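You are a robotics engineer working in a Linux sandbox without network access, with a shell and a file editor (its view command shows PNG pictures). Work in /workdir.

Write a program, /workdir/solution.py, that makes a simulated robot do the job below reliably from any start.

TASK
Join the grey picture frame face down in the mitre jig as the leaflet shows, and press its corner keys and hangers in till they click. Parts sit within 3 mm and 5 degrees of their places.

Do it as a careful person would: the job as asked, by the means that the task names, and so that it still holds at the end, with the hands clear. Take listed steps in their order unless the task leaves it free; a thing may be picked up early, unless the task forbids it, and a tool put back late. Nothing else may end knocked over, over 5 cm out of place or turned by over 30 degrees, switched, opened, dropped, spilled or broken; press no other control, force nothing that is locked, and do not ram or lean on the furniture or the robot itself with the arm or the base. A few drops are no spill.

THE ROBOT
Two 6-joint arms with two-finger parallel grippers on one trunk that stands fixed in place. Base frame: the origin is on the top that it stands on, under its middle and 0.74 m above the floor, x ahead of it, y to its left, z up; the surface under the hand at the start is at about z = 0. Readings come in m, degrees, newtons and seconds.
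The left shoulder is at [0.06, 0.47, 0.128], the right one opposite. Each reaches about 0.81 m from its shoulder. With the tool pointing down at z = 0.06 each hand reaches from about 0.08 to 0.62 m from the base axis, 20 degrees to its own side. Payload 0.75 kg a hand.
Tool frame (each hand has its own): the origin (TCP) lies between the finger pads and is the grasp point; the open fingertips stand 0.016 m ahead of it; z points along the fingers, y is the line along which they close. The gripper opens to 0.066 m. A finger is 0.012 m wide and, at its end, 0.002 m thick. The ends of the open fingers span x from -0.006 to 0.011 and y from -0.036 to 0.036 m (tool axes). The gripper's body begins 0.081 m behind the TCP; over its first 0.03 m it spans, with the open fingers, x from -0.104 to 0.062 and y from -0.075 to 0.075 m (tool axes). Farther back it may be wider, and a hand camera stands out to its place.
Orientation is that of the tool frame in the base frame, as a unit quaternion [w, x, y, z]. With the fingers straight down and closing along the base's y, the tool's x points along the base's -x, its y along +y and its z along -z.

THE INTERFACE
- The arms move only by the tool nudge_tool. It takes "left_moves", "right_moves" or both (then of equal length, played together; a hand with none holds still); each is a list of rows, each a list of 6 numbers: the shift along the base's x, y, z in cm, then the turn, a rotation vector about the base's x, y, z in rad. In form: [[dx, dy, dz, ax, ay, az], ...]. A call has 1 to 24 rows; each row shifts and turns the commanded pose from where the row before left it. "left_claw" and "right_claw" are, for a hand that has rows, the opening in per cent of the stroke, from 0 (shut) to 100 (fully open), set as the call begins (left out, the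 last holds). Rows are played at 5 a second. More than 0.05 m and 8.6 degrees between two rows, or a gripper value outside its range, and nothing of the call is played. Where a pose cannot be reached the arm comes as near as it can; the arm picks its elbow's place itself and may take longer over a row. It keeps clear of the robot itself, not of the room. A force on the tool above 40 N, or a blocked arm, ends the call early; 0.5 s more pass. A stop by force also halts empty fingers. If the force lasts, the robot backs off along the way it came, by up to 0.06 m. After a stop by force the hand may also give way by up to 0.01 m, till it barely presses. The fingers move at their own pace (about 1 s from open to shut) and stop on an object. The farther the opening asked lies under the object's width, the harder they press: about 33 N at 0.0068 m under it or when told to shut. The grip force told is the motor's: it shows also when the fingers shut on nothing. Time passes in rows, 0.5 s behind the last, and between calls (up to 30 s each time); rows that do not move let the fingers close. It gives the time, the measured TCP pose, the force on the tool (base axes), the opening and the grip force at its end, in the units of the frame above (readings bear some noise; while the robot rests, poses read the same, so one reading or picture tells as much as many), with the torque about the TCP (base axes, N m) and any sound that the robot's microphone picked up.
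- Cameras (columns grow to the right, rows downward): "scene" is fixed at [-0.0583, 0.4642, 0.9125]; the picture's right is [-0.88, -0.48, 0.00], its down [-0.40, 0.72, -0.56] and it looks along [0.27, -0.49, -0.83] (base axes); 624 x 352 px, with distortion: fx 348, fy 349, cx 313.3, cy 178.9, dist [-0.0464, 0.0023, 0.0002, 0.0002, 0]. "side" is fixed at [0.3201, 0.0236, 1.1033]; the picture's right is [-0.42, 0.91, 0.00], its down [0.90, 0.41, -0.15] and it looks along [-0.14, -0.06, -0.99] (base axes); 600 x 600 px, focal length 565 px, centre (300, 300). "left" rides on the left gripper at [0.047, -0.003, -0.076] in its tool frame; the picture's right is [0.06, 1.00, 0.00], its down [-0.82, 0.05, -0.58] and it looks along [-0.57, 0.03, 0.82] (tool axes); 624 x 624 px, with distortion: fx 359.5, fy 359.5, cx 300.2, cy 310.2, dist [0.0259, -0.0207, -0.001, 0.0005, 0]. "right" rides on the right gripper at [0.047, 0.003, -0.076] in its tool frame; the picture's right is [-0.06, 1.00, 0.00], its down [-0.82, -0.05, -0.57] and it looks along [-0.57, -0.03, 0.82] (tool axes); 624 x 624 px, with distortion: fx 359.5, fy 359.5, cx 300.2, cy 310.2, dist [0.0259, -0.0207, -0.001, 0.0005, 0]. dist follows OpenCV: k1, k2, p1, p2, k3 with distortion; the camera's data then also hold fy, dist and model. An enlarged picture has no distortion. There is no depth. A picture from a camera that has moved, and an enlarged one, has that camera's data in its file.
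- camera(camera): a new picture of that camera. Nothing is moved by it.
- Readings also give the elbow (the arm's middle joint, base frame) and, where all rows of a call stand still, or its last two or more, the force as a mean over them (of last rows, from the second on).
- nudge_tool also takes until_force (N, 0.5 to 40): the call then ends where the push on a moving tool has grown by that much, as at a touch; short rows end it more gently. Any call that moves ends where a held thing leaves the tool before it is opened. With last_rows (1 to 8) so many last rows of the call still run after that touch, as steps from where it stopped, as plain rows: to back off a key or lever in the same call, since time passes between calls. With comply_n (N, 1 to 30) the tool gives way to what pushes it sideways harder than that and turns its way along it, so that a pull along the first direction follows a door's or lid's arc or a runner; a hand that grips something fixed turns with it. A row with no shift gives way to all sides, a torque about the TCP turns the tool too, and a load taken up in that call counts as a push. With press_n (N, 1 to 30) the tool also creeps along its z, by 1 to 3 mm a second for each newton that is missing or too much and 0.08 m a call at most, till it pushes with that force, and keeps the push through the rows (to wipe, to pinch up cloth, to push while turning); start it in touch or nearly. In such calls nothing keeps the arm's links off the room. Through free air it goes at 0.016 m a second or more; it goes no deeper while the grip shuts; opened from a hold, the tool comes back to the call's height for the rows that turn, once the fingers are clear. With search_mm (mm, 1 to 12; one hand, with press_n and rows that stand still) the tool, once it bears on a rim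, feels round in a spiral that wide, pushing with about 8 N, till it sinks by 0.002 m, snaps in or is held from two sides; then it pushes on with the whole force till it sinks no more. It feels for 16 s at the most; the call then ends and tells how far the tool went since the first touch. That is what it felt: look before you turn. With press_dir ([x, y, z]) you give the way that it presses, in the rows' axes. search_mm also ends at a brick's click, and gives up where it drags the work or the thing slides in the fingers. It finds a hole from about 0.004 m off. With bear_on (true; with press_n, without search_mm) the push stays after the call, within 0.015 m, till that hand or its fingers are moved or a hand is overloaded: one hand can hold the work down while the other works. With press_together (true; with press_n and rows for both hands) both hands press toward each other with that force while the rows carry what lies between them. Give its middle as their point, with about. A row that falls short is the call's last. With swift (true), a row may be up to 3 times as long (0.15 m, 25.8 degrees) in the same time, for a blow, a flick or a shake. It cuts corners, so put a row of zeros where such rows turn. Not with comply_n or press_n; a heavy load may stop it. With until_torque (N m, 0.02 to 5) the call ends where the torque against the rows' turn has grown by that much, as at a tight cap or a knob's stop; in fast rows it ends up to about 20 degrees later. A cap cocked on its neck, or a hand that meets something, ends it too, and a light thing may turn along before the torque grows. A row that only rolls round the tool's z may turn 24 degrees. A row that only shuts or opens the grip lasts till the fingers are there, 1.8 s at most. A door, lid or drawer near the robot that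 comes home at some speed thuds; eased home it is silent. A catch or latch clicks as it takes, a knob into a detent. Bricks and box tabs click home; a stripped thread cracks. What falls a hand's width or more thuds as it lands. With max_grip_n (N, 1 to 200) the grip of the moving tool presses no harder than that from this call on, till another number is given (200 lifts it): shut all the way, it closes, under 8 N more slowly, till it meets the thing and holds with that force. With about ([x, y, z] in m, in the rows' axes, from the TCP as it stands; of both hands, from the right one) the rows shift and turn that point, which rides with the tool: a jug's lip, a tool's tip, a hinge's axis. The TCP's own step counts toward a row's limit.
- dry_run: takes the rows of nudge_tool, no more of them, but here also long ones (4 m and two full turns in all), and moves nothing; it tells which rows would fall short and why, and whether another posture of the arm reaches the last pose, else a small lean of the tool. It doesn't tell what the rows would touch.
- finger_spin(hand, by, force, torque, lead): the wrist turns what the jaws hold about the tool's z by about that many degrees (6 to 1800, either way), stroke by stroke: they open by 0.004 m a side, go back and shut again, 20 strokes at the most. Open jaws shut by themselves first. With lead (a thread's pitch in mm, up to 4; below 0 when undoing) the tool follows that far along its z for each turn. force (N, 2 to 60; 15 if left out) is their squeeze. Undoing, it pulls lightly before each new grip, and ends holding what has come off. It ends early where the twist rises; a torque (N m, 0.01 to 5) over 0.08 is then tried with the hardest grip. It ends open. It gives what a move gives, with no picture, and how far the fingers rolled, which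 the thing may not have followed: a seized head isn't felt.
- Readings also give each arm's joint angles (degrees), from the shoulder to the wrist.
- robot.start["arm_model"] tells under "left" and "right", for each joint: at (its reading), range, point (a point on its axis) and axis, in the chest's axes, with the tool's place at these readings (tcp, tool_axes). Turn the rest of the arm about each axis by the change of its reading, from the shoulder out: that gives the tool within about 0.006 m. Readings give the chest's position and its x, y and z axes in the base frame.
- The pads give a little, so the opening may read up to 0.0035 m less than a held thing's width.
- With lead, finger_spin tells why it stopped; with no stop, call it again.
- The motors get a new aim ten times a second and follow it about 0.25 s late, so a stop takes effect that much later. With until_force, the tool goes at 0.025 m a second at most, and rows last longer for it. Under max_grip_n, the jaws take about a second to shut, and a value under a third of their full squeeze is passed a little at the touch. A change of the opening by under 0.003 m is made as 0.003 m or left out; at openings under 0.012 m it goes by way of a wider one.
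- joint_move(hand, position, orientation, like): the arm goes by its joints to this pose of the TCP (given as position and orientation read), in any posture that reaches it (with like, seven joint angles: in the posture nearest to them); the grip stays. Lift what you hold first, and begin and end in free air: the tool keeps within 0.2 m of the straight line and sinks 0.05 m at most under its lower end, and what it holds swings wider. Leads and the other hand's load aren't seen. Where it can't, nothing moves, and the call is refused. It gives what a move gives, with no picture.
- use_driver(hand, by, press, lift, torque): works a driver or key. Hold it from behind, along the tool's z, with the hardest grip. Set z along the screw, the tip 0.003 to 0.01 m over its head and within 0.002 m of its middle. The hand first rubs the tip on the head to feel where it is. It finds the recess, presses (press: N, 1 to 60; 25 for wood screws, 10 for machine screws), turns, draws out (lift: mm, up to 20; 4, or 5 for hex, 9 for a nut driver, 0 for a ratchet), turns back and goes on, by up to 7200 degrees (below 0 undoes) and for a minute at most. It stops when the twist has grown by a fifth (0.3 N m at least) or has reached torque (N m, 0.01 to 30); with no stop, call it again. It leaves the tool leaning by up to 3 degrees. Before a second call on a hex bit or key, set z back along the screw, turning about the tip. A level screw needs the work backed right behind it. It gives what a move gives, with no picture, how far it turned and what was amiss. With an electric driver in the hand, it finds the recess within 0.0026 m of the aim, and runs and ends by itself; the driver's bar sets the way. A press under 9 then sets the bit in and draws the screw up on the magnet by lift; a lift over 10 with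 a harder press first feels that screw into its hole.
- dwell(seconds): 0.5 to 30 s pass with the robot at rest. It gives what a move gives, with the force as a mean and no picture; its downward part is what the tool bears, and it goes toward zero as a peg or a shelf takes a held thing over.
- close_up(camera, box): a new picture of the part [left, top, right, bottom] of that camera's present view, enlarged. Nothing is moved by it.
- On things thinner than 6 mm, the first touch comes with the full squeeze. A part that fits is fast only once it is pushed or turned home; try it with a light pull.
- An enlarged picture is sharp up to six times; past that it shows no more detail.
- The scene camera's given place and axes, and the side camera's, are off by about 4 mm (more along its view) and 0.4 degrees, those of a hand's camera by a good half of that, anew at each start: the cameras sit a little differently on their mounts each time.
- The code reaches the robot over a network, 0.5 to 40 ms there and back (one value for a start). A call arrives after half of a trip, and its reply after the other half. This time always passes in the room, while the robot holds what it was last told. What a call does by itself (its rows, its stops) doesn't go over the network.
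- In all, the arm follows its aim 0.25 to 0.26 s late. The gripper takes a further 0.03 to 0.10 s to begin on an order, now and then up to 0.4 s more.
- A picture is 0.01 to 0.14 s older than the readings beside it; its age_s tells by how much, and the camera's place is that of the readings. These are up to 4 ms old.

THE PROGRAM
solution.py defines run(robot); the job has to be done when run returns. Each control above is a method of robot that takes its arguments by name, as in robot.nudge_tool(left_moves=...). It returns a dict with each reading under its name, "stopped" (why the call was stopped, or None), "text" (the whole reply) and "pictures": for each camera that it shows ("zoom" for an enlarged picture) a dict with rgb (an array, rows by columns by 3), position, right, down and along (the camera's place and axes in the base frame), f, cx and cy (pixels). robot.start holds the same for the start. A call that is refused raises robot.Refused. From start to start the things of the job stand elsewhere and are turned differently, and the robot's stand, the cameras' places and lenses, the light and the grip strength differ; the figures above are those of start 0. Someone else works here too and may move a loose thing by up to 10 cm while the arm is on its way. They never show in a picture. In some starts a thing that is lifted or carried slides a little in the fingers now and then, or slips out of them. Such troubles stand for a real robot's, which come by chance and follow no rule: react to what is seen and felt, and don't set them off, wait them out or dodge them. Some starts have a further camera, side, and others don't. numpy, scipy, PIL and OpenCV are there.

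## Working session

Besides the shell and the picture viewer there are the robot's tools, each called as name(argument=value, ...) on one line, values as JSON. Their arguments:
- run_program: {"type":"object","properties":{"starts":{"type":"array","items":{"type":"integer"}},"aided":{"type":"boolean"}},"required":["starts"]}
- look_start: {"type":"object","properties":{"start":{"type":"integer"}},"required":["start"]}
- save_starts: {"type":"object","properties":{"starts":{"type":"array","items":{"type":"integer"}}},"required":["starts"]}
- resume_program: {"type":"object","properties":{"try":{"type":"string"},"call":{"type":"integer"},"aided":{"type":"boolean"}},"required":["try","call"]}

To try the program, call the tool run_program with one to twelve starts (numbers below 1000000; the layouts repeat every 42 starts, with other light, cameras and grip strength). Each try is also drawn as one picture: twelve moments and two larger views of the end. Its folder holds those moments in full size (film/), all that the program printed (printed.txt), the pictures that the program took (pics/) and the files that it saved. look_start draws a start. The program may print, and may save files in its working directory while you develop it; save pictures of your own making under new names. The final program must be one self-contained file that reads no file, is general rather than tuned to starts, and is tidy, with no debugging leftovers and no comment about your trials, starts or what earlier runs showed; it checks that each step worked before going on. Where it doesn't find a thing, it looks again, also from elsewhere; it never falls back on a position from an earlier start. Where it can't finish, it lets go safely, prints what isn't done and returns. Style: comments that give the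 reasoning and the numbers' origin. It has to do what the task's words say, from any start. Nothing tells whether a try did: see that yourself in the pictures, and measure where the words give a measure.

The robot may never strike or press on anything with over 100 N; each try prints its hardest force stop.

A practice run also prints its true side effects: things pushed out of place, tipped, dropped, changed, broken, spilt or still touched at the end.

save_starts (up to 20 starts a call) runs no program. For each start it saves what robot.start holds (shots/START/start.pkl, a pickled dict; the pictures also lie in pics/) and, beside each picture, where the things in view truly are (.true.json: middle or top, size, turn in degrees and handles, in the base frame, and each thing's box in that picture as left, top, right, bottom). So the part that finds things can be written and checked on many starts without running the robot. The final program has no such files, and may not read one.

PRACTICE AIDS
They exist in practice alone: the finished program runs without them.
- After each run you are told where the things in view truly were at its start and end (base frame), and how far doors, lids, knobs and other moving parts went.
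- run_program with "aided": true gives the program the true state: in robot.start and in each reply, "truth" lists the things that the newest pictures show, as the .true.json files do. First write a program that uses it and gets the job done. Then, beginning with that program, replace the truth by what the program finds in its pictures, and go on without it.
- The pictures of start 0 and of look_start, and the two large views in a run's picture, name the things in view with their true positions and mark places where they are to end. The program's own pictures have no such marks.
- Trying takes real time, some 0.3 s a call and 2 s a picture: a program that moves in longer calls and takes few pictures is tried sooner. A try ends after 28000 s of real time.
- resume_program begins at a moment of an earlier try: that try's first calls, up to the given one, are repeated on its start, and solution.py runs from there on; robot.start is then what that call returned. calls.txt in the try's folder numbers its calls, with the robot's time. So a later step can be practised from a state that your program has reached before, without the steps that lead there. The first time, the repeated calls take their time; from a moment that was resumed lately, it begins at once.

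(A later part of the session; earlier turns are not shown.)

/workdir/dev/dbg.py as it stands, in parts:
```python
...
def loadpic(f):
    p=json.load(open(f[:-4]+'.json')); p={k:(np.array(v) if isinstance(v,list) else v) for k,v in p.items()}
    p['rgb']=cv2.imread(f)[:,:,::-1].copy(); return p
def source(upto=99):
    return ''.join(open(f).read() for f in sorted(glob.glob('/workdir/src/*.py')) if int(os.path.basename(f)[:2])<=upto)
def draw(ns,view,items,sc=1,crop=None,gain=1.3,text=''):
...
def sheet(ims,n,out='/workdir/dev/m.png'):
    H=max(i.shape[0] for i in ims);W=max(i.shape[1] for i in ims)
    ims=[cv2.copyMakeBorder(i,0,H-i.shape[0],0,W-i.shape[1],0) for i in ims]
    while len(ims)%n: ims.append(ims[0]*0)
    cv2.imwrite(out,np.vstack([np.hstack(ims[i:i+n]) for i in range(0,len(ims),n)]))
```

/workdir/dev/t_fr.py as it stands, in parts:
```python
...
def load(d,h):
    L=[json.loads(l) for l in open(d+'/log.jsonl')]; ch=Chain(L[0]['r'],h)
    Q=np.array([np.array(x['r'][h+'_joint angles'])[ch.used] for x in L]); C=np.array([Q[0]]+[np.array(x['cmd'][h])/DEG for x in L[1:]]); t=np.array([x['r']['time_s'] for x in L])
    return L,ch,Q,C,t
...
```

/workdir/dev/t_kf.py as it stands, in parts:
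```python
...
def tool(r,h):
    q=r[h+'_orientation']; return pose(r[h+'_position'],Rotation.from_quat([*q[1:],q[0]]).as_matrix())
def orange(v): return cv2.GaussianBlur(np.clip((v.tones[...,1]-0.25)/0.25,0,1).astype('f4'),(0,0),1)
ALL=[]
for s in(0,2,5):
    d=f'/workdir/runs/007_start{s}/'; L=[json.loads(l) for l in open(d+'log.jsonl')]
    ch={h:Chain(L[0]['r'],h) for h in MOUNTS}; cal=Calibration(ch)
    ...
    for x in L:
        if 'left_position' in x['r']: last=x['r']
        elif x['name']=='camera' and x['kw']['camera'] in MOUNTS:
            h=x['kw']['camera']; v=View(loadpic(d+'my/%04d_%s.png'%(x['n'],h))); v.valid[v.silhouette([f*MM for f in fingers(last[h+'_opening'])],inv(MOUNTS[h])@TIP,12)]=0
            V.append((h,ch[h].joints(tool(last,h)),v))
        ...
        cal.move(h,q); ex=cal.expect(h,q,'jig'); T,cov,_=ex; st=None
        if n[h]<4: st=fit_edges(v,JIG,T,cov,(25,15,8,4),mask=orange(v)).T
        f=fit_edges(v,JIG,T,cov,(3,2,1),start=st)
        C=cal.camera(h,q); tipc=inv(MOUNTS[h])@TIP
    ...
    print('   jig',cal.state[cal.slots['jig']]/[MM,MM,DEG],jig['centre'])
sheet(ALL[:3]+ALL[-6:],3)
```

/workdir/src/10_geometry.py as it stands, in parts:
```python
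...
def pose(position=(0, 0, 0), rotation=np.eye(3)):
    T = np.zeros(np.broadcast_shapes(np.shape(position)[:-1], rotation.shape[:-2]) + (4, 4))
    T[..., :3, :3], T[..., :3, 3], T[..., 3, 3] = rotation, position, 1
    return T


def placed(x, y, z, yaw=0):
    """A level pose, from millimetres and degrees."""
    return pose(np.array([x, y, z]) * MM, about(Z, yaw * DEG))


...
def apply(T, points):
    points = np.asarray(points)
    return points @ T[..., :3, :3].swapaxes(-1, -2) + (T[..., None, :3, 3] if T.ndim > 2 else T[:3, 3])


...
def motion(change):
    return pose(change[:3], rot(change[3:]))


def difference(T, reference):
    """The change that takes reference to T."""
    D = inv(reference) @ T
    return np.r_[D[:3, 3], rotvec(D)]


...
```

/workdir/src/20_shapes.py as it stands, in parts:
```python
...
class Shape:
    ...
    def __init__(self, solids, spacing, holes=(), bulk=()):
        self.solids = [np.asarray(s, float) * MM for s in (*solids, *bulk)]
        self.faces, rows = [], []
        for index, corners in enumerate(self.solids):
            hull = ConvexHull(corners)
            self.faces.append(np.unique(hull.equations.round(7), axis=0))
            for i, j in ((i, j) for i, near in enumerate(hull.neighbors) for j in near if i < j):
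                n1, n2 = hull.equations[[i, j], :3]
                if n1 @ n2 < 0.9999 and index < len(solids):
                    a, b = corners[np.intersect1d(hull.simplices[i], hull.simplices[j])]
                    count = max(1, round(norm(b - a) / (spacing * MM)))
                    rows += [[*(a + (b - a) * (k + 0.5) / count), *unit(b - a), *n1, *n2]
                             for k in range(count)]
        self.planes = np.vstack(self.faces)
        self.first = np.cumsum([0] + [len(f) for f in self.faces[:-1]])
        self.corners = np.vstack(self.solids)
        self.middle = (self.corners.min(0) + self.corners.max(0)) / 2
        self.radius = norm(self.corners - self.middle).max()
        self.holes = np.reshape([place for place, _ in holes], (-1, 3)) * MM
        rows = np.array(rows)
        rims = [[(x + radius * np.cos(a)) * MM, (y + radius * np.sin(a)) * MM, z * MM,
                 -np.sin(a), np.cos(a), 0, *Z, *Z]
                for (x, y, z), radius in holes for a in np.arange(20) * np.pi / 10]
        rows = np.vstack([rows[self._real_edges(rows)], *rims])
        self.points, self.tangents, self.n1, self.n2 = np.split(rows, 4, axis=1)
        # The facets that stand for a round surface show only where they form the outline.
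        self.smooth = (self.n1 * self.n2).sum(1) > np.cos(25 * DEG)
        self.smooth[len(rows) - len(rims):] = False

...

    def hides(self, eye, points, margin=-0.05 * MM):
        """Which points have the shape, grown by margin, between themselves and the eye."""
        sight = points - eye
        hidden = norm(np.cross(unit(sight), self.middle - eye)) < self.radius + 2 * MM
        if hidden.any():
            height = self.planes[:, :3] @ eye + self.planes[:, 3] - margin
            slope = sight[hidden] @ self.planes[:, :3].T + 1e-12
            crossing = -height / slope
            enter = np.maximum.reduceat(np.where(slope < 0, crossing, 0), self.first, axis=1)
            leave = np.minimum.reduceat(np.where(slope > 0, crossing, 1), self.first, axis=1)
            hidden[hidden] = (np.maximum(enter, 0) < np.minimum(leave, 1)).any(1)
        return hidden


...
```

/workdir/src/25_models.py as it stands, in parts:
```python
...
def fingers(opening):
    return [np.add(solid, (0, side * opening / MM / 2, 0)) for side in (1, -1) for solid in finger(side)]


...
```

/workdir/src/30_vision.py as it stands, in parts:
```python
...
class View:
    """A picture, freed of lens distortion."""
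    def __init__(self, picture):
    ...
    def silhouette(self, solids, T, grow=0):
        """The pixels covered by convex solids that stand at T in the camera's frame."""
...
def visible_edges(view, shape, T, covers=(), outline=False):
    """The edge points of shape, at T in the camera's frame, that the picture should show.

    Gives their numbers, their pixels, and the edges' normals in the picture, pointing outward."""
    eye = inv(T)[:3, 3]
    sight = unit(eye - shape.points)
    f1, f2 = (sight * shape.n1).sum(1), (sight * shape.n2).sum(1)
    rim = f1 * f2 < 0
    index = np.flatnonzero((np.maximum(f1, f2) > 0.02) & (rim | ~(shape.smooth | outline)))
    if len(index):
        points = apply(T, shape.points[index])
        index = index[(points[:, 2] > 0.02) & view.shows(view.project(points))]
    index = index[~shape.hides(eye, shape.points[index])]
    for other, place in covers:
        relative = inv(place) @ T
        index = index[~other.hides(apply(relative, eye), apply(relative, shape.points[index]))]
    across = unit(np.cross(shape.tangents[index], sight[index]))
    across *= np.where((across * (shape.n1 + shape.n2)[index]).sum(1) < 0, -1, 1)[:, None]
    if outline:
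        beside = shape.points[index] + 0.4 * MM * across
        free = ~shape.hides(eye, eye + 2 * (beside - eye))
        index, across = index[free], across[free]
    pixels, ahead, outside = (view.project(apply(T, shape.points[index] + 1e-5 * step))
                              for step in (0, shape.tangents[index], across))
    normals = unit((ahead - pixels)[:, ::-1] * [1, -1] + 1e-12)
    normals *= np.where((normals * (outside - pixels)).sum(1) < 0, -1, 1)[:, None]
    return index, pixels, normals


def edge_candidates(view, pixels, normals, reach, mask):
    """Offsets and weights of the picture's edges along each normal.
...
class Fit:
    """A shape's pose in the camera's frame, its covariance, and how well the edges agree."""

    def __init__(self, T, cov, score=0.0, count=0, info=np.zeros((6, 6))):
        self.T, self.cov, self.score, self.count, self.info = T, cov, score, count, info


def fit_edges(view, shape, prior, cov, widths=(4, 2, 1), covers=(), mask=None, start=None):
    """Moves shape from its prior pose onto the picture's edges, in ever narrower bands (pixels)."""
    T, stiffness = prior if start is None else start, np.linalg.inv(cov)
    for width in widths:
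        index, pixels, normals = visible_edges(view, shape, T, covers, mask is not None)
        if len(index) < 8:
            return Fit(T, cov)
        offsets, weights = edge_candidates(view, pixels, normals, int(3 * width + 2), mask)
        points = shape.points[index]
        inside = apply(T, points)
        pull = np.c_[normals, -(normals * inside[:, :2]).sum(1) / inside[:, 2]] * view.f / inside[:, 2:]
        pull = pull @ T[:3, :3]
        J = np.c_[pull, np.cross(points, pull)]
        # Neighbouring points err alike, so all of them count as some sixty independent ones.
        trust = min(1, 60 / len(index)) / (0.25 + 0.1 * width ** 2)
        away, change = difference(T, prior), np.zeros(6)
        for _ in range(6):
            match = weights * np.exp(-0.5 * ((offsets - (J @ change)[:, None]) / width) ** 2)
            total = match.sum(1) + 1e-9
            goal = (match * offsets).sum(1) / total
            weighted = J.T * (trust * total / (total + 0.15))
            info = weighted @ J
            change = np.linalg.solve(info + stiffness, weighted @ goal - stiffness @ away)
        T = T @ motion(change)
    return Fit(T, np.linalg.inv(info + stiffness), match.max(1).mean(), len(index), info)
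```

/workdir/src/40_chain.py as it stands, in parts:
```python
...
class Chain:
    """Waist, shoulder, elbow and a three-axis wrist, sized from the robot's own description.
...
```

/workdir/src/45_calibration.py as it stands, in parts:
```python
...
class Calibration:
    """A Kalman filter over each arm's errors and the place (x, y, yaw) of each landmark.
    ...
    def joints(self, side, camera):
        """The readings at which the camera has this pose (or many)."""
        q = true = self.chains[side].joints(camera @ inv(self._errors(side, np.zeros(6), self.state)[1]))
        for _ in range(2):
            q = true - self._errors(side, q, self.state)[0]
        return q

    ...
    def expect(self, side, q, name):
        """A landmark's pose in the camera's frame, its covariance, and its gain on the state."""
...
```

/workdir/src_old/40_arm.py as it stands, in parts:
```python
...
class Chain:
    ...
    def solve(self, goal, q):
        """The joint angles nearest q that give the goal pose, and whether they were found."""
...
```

View /workdir/dev/m.png

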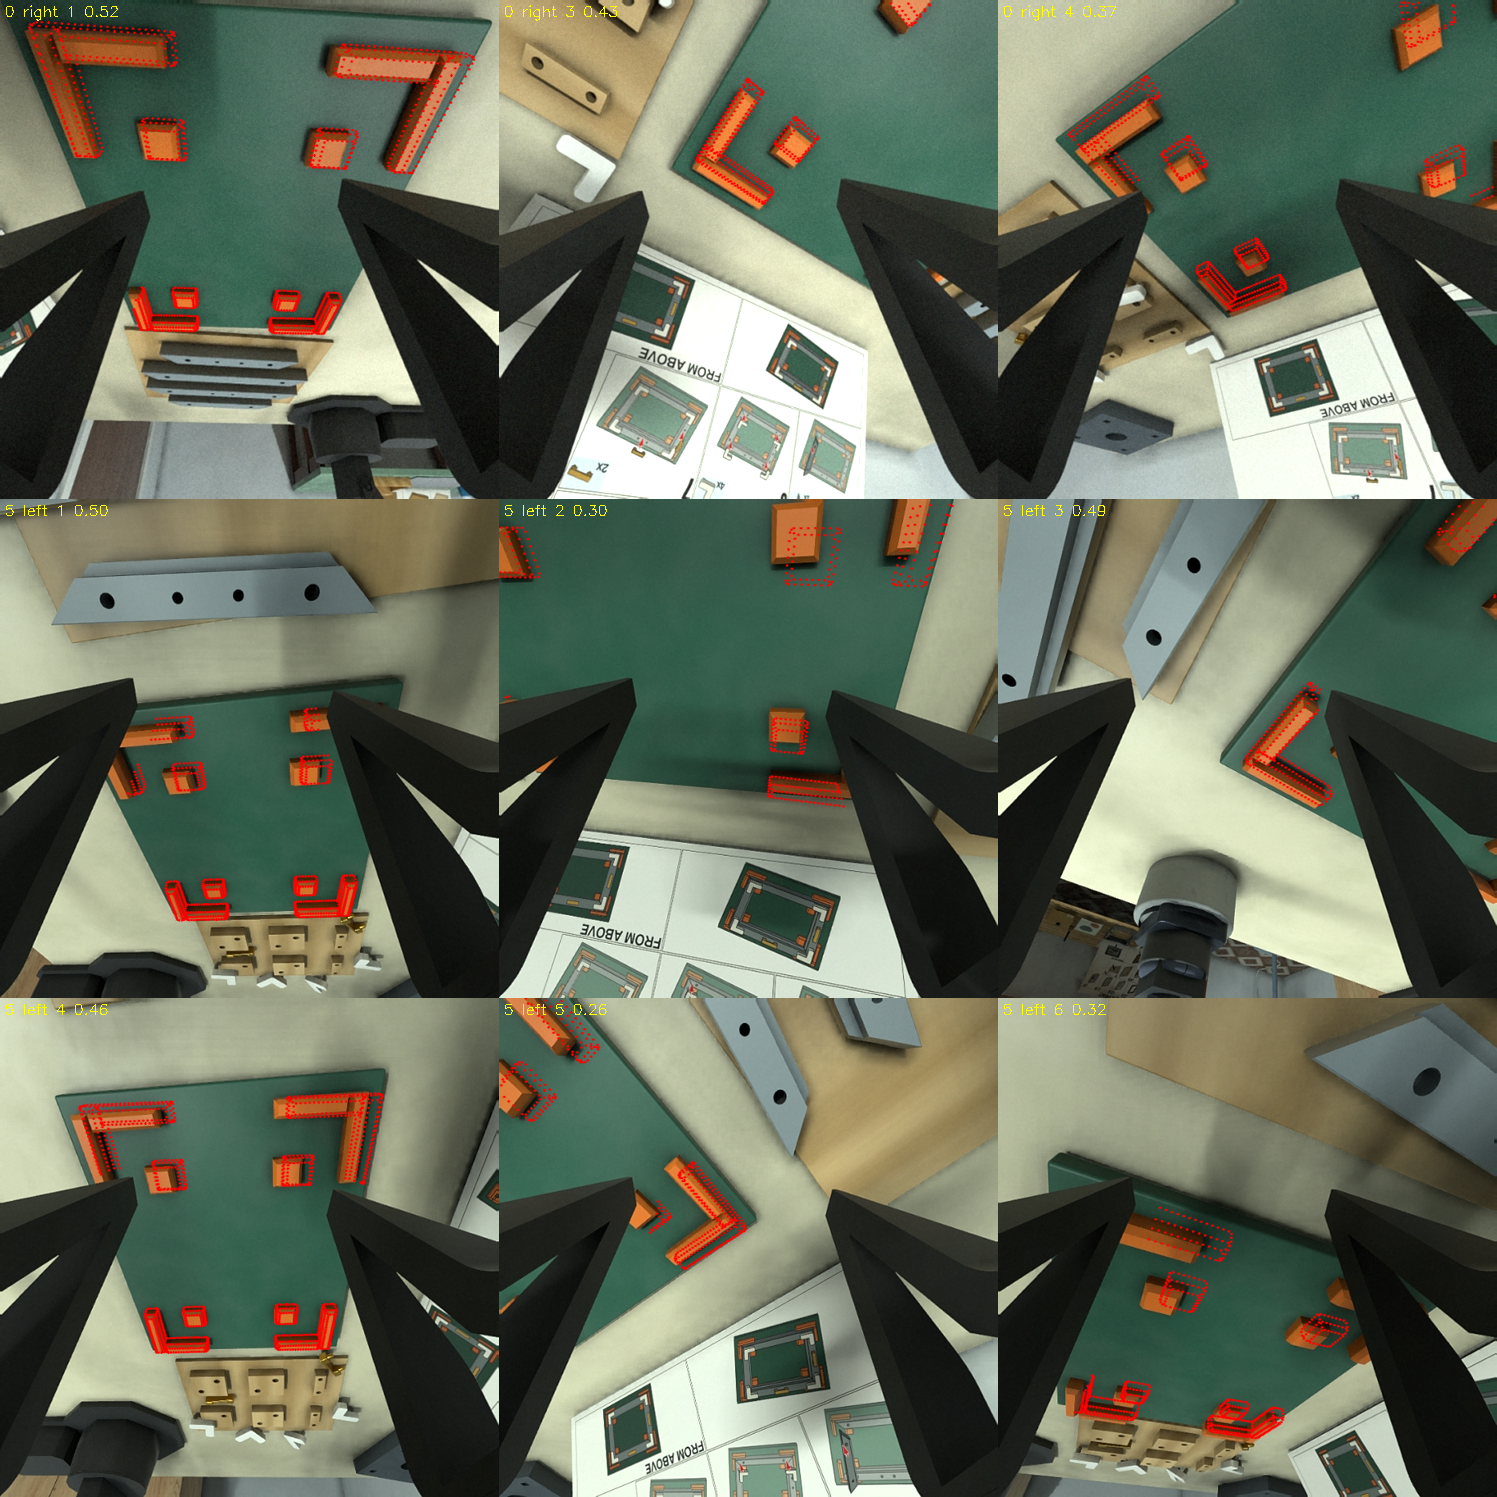

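```bash
cd /workdir; python - <<'E'
s=open('src/30_vision.py').read()
i=s.index('def fit_edges')
s=s[:i]+'''def edge_motion(view, T, points, normals):
    """How many pixels each edge point moves along its normal for a small change of the pose T."""
    inside = apply(T, points)
    pull = np.c_[normals, -(normals * inside[:, :2]).sum(1) / inside[:, 2]] * view.f / inside[:, 2:]
    pull = pull @ T[:3, :3]
    return np.c_[pull, np.cross(points, pull)]


def fit_edges(view, shape, prior, cov, covers=(), mask=None):
    """Moves shape from its prior pose onto the picture's edges.

    Each point looks for its edge in a band as wide as the prior is unsure of it, and the bands
    narrow down to a pixel. While they are wide, only the outline of the colour mask is used."""
    T, stiffness = prior, np.linalg.inv(cov)
    index, _, normals = visible_edges(view, shape, T, covers)
    if len(index) < 8:
        return Fit(T, cov)
    J = edge_motion(view, T, shape.points[index], normals)
    unsure = np.sqrt(((J @ cov) * J).sum(1).mean())
    for band in np.geomspace(max(unsure, 2), 0.5, 2 + int(1.5 * np.log2(max(unsure, 2)))):
        coarse = mask is not None and band > 2
        index, pixels, normals = visible_edges(view, shape, T, covers, coarse)
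        if len(index) < 8:
            return Fit(T, cov)
        J = edge_motion(view, T, shape.points[index], normals)
        width = np.hypot(0.9, band * np.sqrt(((J @ cov) * J).sum(1)) / unsure)
        offsets, weights = edge_candidates(view, pixels, normals, int(min(2.5 * width.max() + 2, 90)),
                                           mask if coarse else None)
        # Neighbouring points err alike, so all of them count as some sixty independent ones.
        share = 1 / apply(T, shape.points[index])[:, 2]
        share /= share.sum()
        trust = share * min(len(index), 60) / (0.25 + 0.1 * width ** 2)
        away, change = difference(T, prior), np.zeros(6)
        for _ in range(8):
            match = weights * np.exp(-0.5 * ((offsets - (J @ change)[:, None]) / width[:, None]) ** 2)
            total = match.sum(1) + 1e-9
            goal = (match * offsets).sum(1) / total
            weighted = J.T * (trust * total / (total + 0.15))
            info = weighted @ J
            change = np.linalg.solve(info + stiffness, weighted @ goal - stiffness @ away)
        T = T @ motion(change)
    return Fit(T, np.linalg.inv(info + stiffness), share @ match.max(1), len(index))
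'''
s=s.replace('''    def __init__(self, T, cov, score=0.0, count=0, info=np.zeros((6, 6))):
        self.T, self.cov, self.score, self.count, self.info = T, cov, score, count, info''','''    def __init__(self, T, cov, score=0.0, count=0):
        self.T, self.cov, self.score, self.count = T, cov, score, count''')
open('src/30_vision.py','w').write(s)
s=open('dev/t_kf.py').read()
s=s.replace("        if n[h]<4: st=fit_edges(v,JIG,T,cov,(25,15,8,4),mask=orange(v)).T\n","").replace("fit_edges(v,JIG,T,cov,(3,2,1),start=st)","fit_edges(v,JIG,T,cov,mask=orange(v))")
s=s.replace("sheet(ALL[:3]+ALL[-6:],3)","if ALL: sheet(ALL[:6],3)")
open('dev/t_kf.py','w').write(s)
E
cd dev; python t_kf.py
```

```text
left 1 0.00 0 [ 0. -0.  0.] chi 0.0
left 2 0.35 866 [-25.45  -8.21 -14.26] chi 1.6
left 3 0.00 0 [-0.  0. -0.] chi 0.0
left 4 0.49 482 [ 9.55 10.52 -1.35] chi 1.4
left 5 0.00 0 [0. 0. 0.] chi 0.0
left 6 0.84 768 [-0.27 -3.53 -4.62] chi 12.7
left 7 0.84 775 [-0.21 -0.08 -0.45] chi 1.4
left 8 0.84 776 [ 0.1   0.29 -0.22] chi 1.2
left 9 0.84 755 [-0.21  0.25 -0.27] chi 1.0
left 10 0.84 755 [0.38 0.04 0.05] chi 1.4
left 11 0.00 0 [ 0. -0.  0.] chi 0.0
right 1 0.56 1097 [-9.79  3.99 -0.49] chi 0.2
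right 2 0.70 867 [-1.54  0.54  1.04] chi 12.6
right 3 0.00 0 [ 0.  0. -0.] chi 0.0
right 4 0.67 665 [-1.21 -1.72  2.56] chi 6.7
right 5 0.00 0 [-0.  0. -0.] chi 0.0
right 6 0.73 1155 [0.14 0.38 1.68] chi 18.1
right 7 0.73 1151 [-0.34  0.58  0.35] chi 3.4
right 8 0.73 1182 [-0.11  0.24  0.54] chi 2.4
right 9 0.73 1051 [0.33 0.16 0.21] chi 3.7
right 10 0.72 1055 [-0.15  0.19  0.26] chi 3.3
right 11 0.00 0 [ 0.  0. -0.] chi 0.0
0 27 rms [0.82 1.29 1.47] max [2.54 4.33 4.62] chi 6.366424415202989 3.6688139220295026 score 0.7368695350856391 t/view 0.020553950001211727
   left [ 1.25  1.12 -0.37 -0.8   3.34  3.95] [-1.66 -0.68 -0.34 -0.68] [ 3.62 -3.58  4.04] [ 0.32 -0.06 -0.15]
   right [ 1.71  1.53 -1.6  -3.19 -1.25  6.01] [-1.5   1.11  0.6  -2.22] [-0.59 -0.95  2.34] [-0.21 -0.02  0.05]
   jig [292.76 -25.89   0.56] [0.29, -0.03, 0.014]
2 30 rms [1.14 1.37 0.66] max [3.23 5.1  1.98] chi 6.638299920148873 3.7143414041711154 score 0.7964443411518692 t/view 0.01922360237906961
   left [ 0.97  0.44 -0.38 -2.91  1.42  3.01] [-0.94  0.19  1.03 -0.17] [ 2.34 -2.58  0.07] [-0.14  0.02 -0.06]
   right [ 0.57 -0.25  0.7  -1.37 -0.05 -4.42] [ 0.01 -0.51  0.09  0.37] [-0.06  1.23 -0.98] [0.15 0.16 0.09]
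   jig [287.32  67.99   0.06] [0.29, 0.07, 0.014]
5 34 rms [0.68 0.64 0.42] max [2.39 2.48 1.19] chi 2.461336695016678 1.100138277551853 score 0.7979207142920327 t/view 0.01995771422105677
   left [ 0.07 -0.05 -0.02 -0.03  1.54  1.33] [-0.23  0.97 -0.35 -0.02] [ 2.89 -0.64  3.05] [-0.05 -0.16 -0.18]
   right [-0.5  -0.5   0.85  1.82  0.71  1.02] [ 0.01 -0.83  5.95 -0.06] [-0.64 -1.19  2.37] [-0.06  0.05  0.05]
   jig [285.13 -79.94  -0.03] [0.29, -0.08, 0.014]
```

```bash
cd /workdir/dev; cat > t_kf2.py <<'E'
from dbg import *
src=source(45).replace("        T = T @ motion(change)\n    return Fit","        T = T @ motion(change); print('  band %.1f n %d w %.1f %.1f'%(band,len(index),width.mean(),width.max()),change/np.r_[[MM]*3,[DEG]*3],share@match.max(1)); HIST.append(T)\n    return Fit")
exec(src); np.set_printoptions(precision=2,suppress=True,linewidth=190)
def tool(r,h):
    q=r[h+'_orientation']; return pose(r[h+'_position'],Rotation.from_quat([*q[1:],q[0]]).as_matrix())
def orange(v): return cv2.GaussianBlur(np.clip((v.tones[...,1]-0.25)/0.25,0,1).astype('f4'),(0,0),1)
s=0;d=f'/workdir/runs/007_start{s}/'; L=[json.loads(l) for l in open(d+'log.jsonl')]
ch={h:Chain(L[0]['r'],h) for h in MOUNTS}; cal=Calibration(ch); cal.add('jig',placed(300,-40,0,2)); ims=[]
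for x in L[:10]:
    if 'left_position' in x['r']: last=x['r']
    elif x['name']=='camera':
        h=x['kw']['camera']; v=View(loadpic(d+'my/%04d_%s.png'%(x['n'],h))); v.valid[v.silhouette([f*MM for f in fingers(last[h+'_opening'])],inv(MOUNTS[h])@TIP,12)]=0
        q=ch[h].joints(tool(last,h)); T,cov,_=cal.expect(h,q,'jig'); HIST=[]; f=fit_edges(v,JIG,T,cov,mask=orange(v)); print(f.score)
        ims+=[draw(globals(),v,[(JIG,T),(JIG,HIST[0]),(JIG,f.T)],0.8),cv2.resize(cv2.cvtColor((orange(v)*200+v.valid*55).astype('u1'),cv2.COLOR_GRAY2BGR),None,fx=.8,fy=.8)]
sheet(ims[0::2]+ims[1::2],3)
E
python t_kf2.py
```

```text
0.0Traceback (most recent call last):
  File "/workdir/dev/t_kf2.py", line 14, in <module>
    ims+=[draw(globals(),v,[(JIG,T),(JIG,HIST[0]),(JIG,f.T)],0.8),cv2.resize(cv2.cvtColor((orange(v)*200+v.valid*55).astype('u1'),cv2.COLOR_GRAY2BGR),None,fx=.8,fy=.8)]
                                         ~~~~^^^
IndexError: list index out of range
```

View /workdir/dev/m.png

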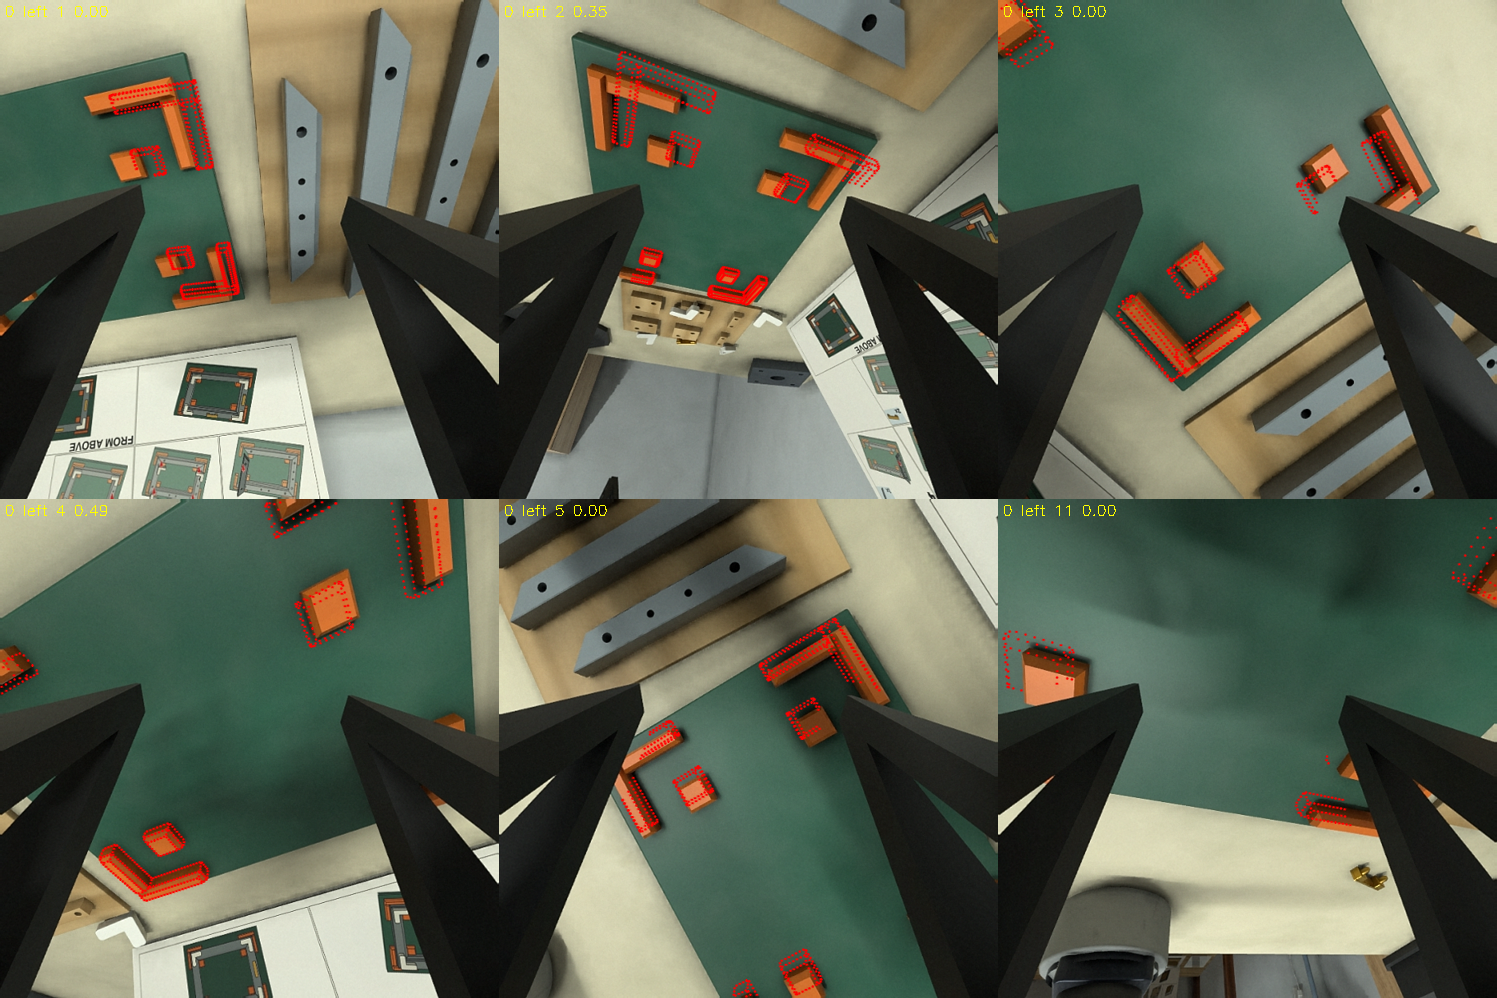

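```bash
cd /workdir; python - <<'E'
s=open('src/20_shapes.py').read()
s=s.replace('''    def hides(self, eye, points, margin=-0.05 * MM):
        """Which points have the shape, grown by margin, between themselves and the eye."""''','''    def hides(self, eye, points, bulk=True):
        """Which points have the shape between themselves and the eye."""''')
s=s.replace("self.planes[:, 3] - margin","self.planes[:, 3] + 0.05 * MM")
s=s.replace("hidden[hidden] = (np.maximum(enter, 0) < np.minimum(leave, 1)).any(1)","met = np.maximum(enter, 0) < np.minimum(leave, 1)\n            hidden[hidden] = met[:, :None if bulk else self.count].any(1)")
s=s.replace("        self.faces, rows = [], []\n","        self.count, self.faces, rows = len(solids), [], []\n").replace("index < len(solids)","index < self.count")
open('src/20_shapes.py','w').write(s)
s=open('src/30_vision.py').read()
s=s.replace("~shape.hides(eye, eye + 2 * (beside - eye))","~shape.hides(eye, eye + 2 * (beside - eye), bulk=False)")
open('src/30_vision.py','w').write(s)
E
cd dev; python t_kf2.py; python t_kf.py | grep -v "^left\|^right"
```

```text
  band 71.3 n 239 w 67.9 93.7 [ 7.69 -5.11 -0.92  0.44 -1.1   1.21] 0.8985407756172223
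  band 43.4 n 233 w 40.7 55.1 [-2.77  1.5   3.74  0.14 -1.02  0.08] 0.9347631141698173
  band 26.4 n 210 w 24.4 33.0 [-3.9   2.05  8.82 -1.32  0.36 -0.51] 0.9464932149668724
  band 16.1 n 212 w 15.3 20.9 [-0.36  0.13  2.82 -0.82 -0.13  0.15] 0.9531119335748791
  band 9.8 n 212 w 9.4 12.9 [ 0.45 -0.31 -0.06 -0.35 -0.45  0.13] 0.9516055774273642
  band 6.0 n 236 w 6.0 8.4 [-0.11 -0.1   0.76 -0.4  -0.18  0.05] 0.9448744742864773
  band 3.6 n 237 w 3.7 5.2 [ 0.15 -0.19  0.29 -0.34 -0.2   0.04] 0.9289893885319733
  band 2.2 n 237 w 2.4 3.2 [ 0.05 -0.11  0.28 -0.23 -0.08  0.02] 0.8951714079116256
  band 1.3 n 545 w 1.6 2.1 [-1.8   1.18  1.6   0.86  1.38 -0.39] 0.8311718743083791
  band 0.8 n 544 w 1.2 1.5 [ 0.04 -0.1   0.38 -0.28 -0.13  0.03] 0.7729039721982469
  band 0.5 n 544 w 1.0 1.1 [ 0.16 -0.14  0.13 -0.2  -0.09  0.04] 0.7430620466075732
0.7430620466075732
  band 67.5 n 404 w 65.3 105.7 [ 7.66 -5.27  8.42 -1.49 -1.91  3.42] 0.8209342868899268
  band 41.3 n 415 w 38.0 61.0 [-3.11  0.66  0.12 -0.27  0.26 -1.57] 0.8863867941903008
  band 25.3 n 442 w 23.9 38.1 [-0.45  1.85  4.21 -0.04  0.24 -0.39] 0.9055808213924472
  band 15.5 n 436 w 14.9 24.0 [ 0.48  2.86  3.39 -0.38 -0.52  0.09] 0.9347612808821794
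  band 9.5 n 435 w 9.3 15.0 [ 0.05 -0.08  0.19 -0.26  0.07 -0.02] 0.9453825171946323
  band 5.8 n 434 w 5.7 9.2 [-0.03 -0.06 -0.05 -0.04 -0.03  0.  ] 0.9400923337462741
  band 3.6 n 434 w 3.6 5.7 [-0.01 -0.04 -0.04 -0.01 -0.01 -0.  ] 0.9210262759067325
  band 2.2 n 434 w 2.3 3.5 [-0.   -0.03 -0.02 -0.   -0.01  0.01] 0.8799492987390607
  band 1.3 n 1009 w 1.6 2.3 [-0.07  0.61  0.45  0.21  0.15  0.02] 0.8766639936008974
  band 0.8 n 1008 w 1.2 1.6 [-0.01 -0.02 -0.05 -0.01 -0.01 -0.02] 0.832710137349457
  band 0.5 n 1008 w 1.0 1.2 [ 0.02 -0.02 -0.04  0.    0.02 -0.  ] 0.8003319601566908
0.8003319601566908
  band 90.3 n 206 w 86.3 159.4 [-0.88  3.82  0.23 -0.62  0.4  -0.03] 0.8470608886324273
  band 53.7 n 208 w 51.2 92.9 [-2.5   1.24  2.56 -0.67 -0.8   0.33] 0.8415543559386569
  band 31.9 n 214 w 30.6 56.6 [-0.87 -1.98  1.84 -0.3  -1.83  1.28] 0.8774951809482028
  band 19.0 n 220 w 18.1 35.1 [ 0.9  -0.68  0.62  0.31  0.07  0.64] 0.9373742036438656
  band 11.3 n 223 w 10.9 21.0 [-0.13 -0.13  0.41  0.04  0.07  0.01] 0.9387921837105229
  band 6.7 n 221 w 6.5 12.6 [ 0.01 -0.09  0.17  0.11  0.21  0.05] 0.9331048635271239
  band 4.0 n 222 w 4.0 7.5 [-0.01 -0.04  0.14  0.05  0.14  0.02] 0.9130976042768159
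  band 2.4 n 222 w 2.5 4.5 [ 0.01 -0.    0.02 -0.    0.02  0.  ] 0.8711447988156905
  band 1.4 n 555 w 1.7 3.1 [-0.09 -0.26 -0.81  0.96 -0.36 -0.06] 0.878855210262897
  band 0.8 n 559 w 1.2 1.9 [-0.03  0.01 -0.07  0.04  0.01 -0.  ] 0.8302381961520102
  band 0.5 n 559 w 1.0 1.4 [-0.   -0.01  0.01 -0.02  0.    0.01] 0.7952534463662462
0.7952534463662462
0 58 rms [0.4  0.39 0.43] max [1.42 1.32 1.44] chi 2.094920988698288 1.6199807463588276 score 0.7860292944673379 t/view 0.024822638315313002
   left [ 1.04  0.9  -0.79 -0.65  3.55  3.18] [-1.17  0.58 -0.03 -0.59] [-1.06 -3.16  6.56] [ 0.07 -0.1  -0.03]
   right [ 2.17  0.34 -0.81 -3.19 -1.25  6.16] [-0.33  0.97  2.57  0.48] [-0.79 -1.12  2.81] [-0.06 -0.06  0.01]
   jig [287.86 -27.72   0.94] [0.29, -0.03, 0.014]
2 58 rms [0.31 0.28 0.31] max [0.95 0.77 0.93] chi 1.3471505326720983 1.226577155415308 score 0.8001020951961477 t/view 0.023488788043751437
   left [ 1.04  0.07  0.08 -2.88  1.39  2.89] [-0.89 -0.56  1.32 -0.16] [ 2.52 -3.21  1.28] [-0.12 -0.06 -0.08]
   right [ 0.69 -0.22  0.33 -1.45 -0.18 -4.36] [-0.08  0.8   1.11  0.17] [ 0.23  1.5  -0.77] [0.25 0.17 0.08]
   jig [286.85  68.98   0.26] [0.29, 0.07, 0.014]
5 58 rms [0.32 0.26 0.35] max [1.01 0.86 0.93] chi 1.6622085060037783 1.0448775369953587 score 0.7855419319439759 t/view 0.022350689944098976
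   left [ 0.12 -0.27  0.09 -0.1   1.51  1.27] [ 0.02  1.04 -0.32 -0.34] [ 2.7  -0.82  3.13] [-0.01 -0.11 -0.14]
   right [-0.45 -0.33  0.34  1.71  0.86  0.89] [-0.12  0.34  1.54 -1.59] [-0.75 -1.17  2.84] [-0.09 -0.    0.02]
   jig [285.08 -79.32   0.09] [0.29, -0.08, 0.014]
```

```bash
cd /workdir; df -h . | tail -1; du -sh runs/* | tail -4; ls runs/007_start0/pics | head -8; head -c 600 runs/007_start0/calls.txt; python - <<'E'
import pickle
s=pickle.load(open('shots/0/start.pkl','rb')); print(s.keys()); print(s['arm_model']['left']['range'], s['arm_model']['right']['range'])
E
```

```text
/dev/vda        252G  2.3G   79G   3% /
66M	runs/007_start5
51M	runs/008_start9
8.5M	runs/009_start3
8.2M	runs/009_start4
000_left.json
000_left.png
000_right.json
000_right.png
000_scene.json
000_scene.png
000_side.json
000_side.png
1 3.8 s nudge_tool
2 6.4 s nudge_tool
3 9.1 s nudge_tool
4 9.1 s camera
5 11.9 s nudge_tool
6 11.9 s camera
7 14.4 s nudge_tool
8 17.4 s nudge_tool
9 17.4 s camera
10 20.7 s nudge_tool
11 20.7 s camera
12 24.5 s nudge_tool
13 24.5 s camera
14 27.5 s nudge_tool
15 27.5 s camera
16 28.6 s nudge_tool
17 28.6 s camera
18 29.8 s nudge_tool
19 29.8 s camera
20 31.0 s nudge_tool
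21 31.0 s camera
22 32.2 s nudge_tool
23 32.2 s camera
24 35.7 s nudge_tool
25 35.8 s camera
26 38.5 s nudge_tool
27 41.8 s nudge_tool
28 41.9 s camera
29 45.2 s nudge_tool
30 45.2 s camera
31 48.9 s nudge_tool
32 52.8 s nudgdict_keys(['stopped', 'text', 'time_s', 'left_position', 'left_orientation', 'left_contact_force', 'left_ft_torque', 'left_opening', 'left_finger_force', 'left_joint angles', 'left_elbow', 'right_position', 'right_orientation', 'right_contact_force', 'right_ft_torque', 'right_opening', 'right_finger_force', 'right_joint angles', 'right_elbow', 'chest position', 'chest axes', 'pictures', 'arm_model'])
[[-175.0, 175.0], [-104.0, 70.0], [0.0, 0.0], [2.0, 178.0], [-175.0, 175.0], [-105.0, 126.0], [-175.0, 175.0]] [[-175.0, 175.0], [-104.0, 70.0], [0.0, 0.0], [2.0, 178.0], [-175.0, 175.0], [-105.0, 126.0], [-175.0, 175.0]]
```

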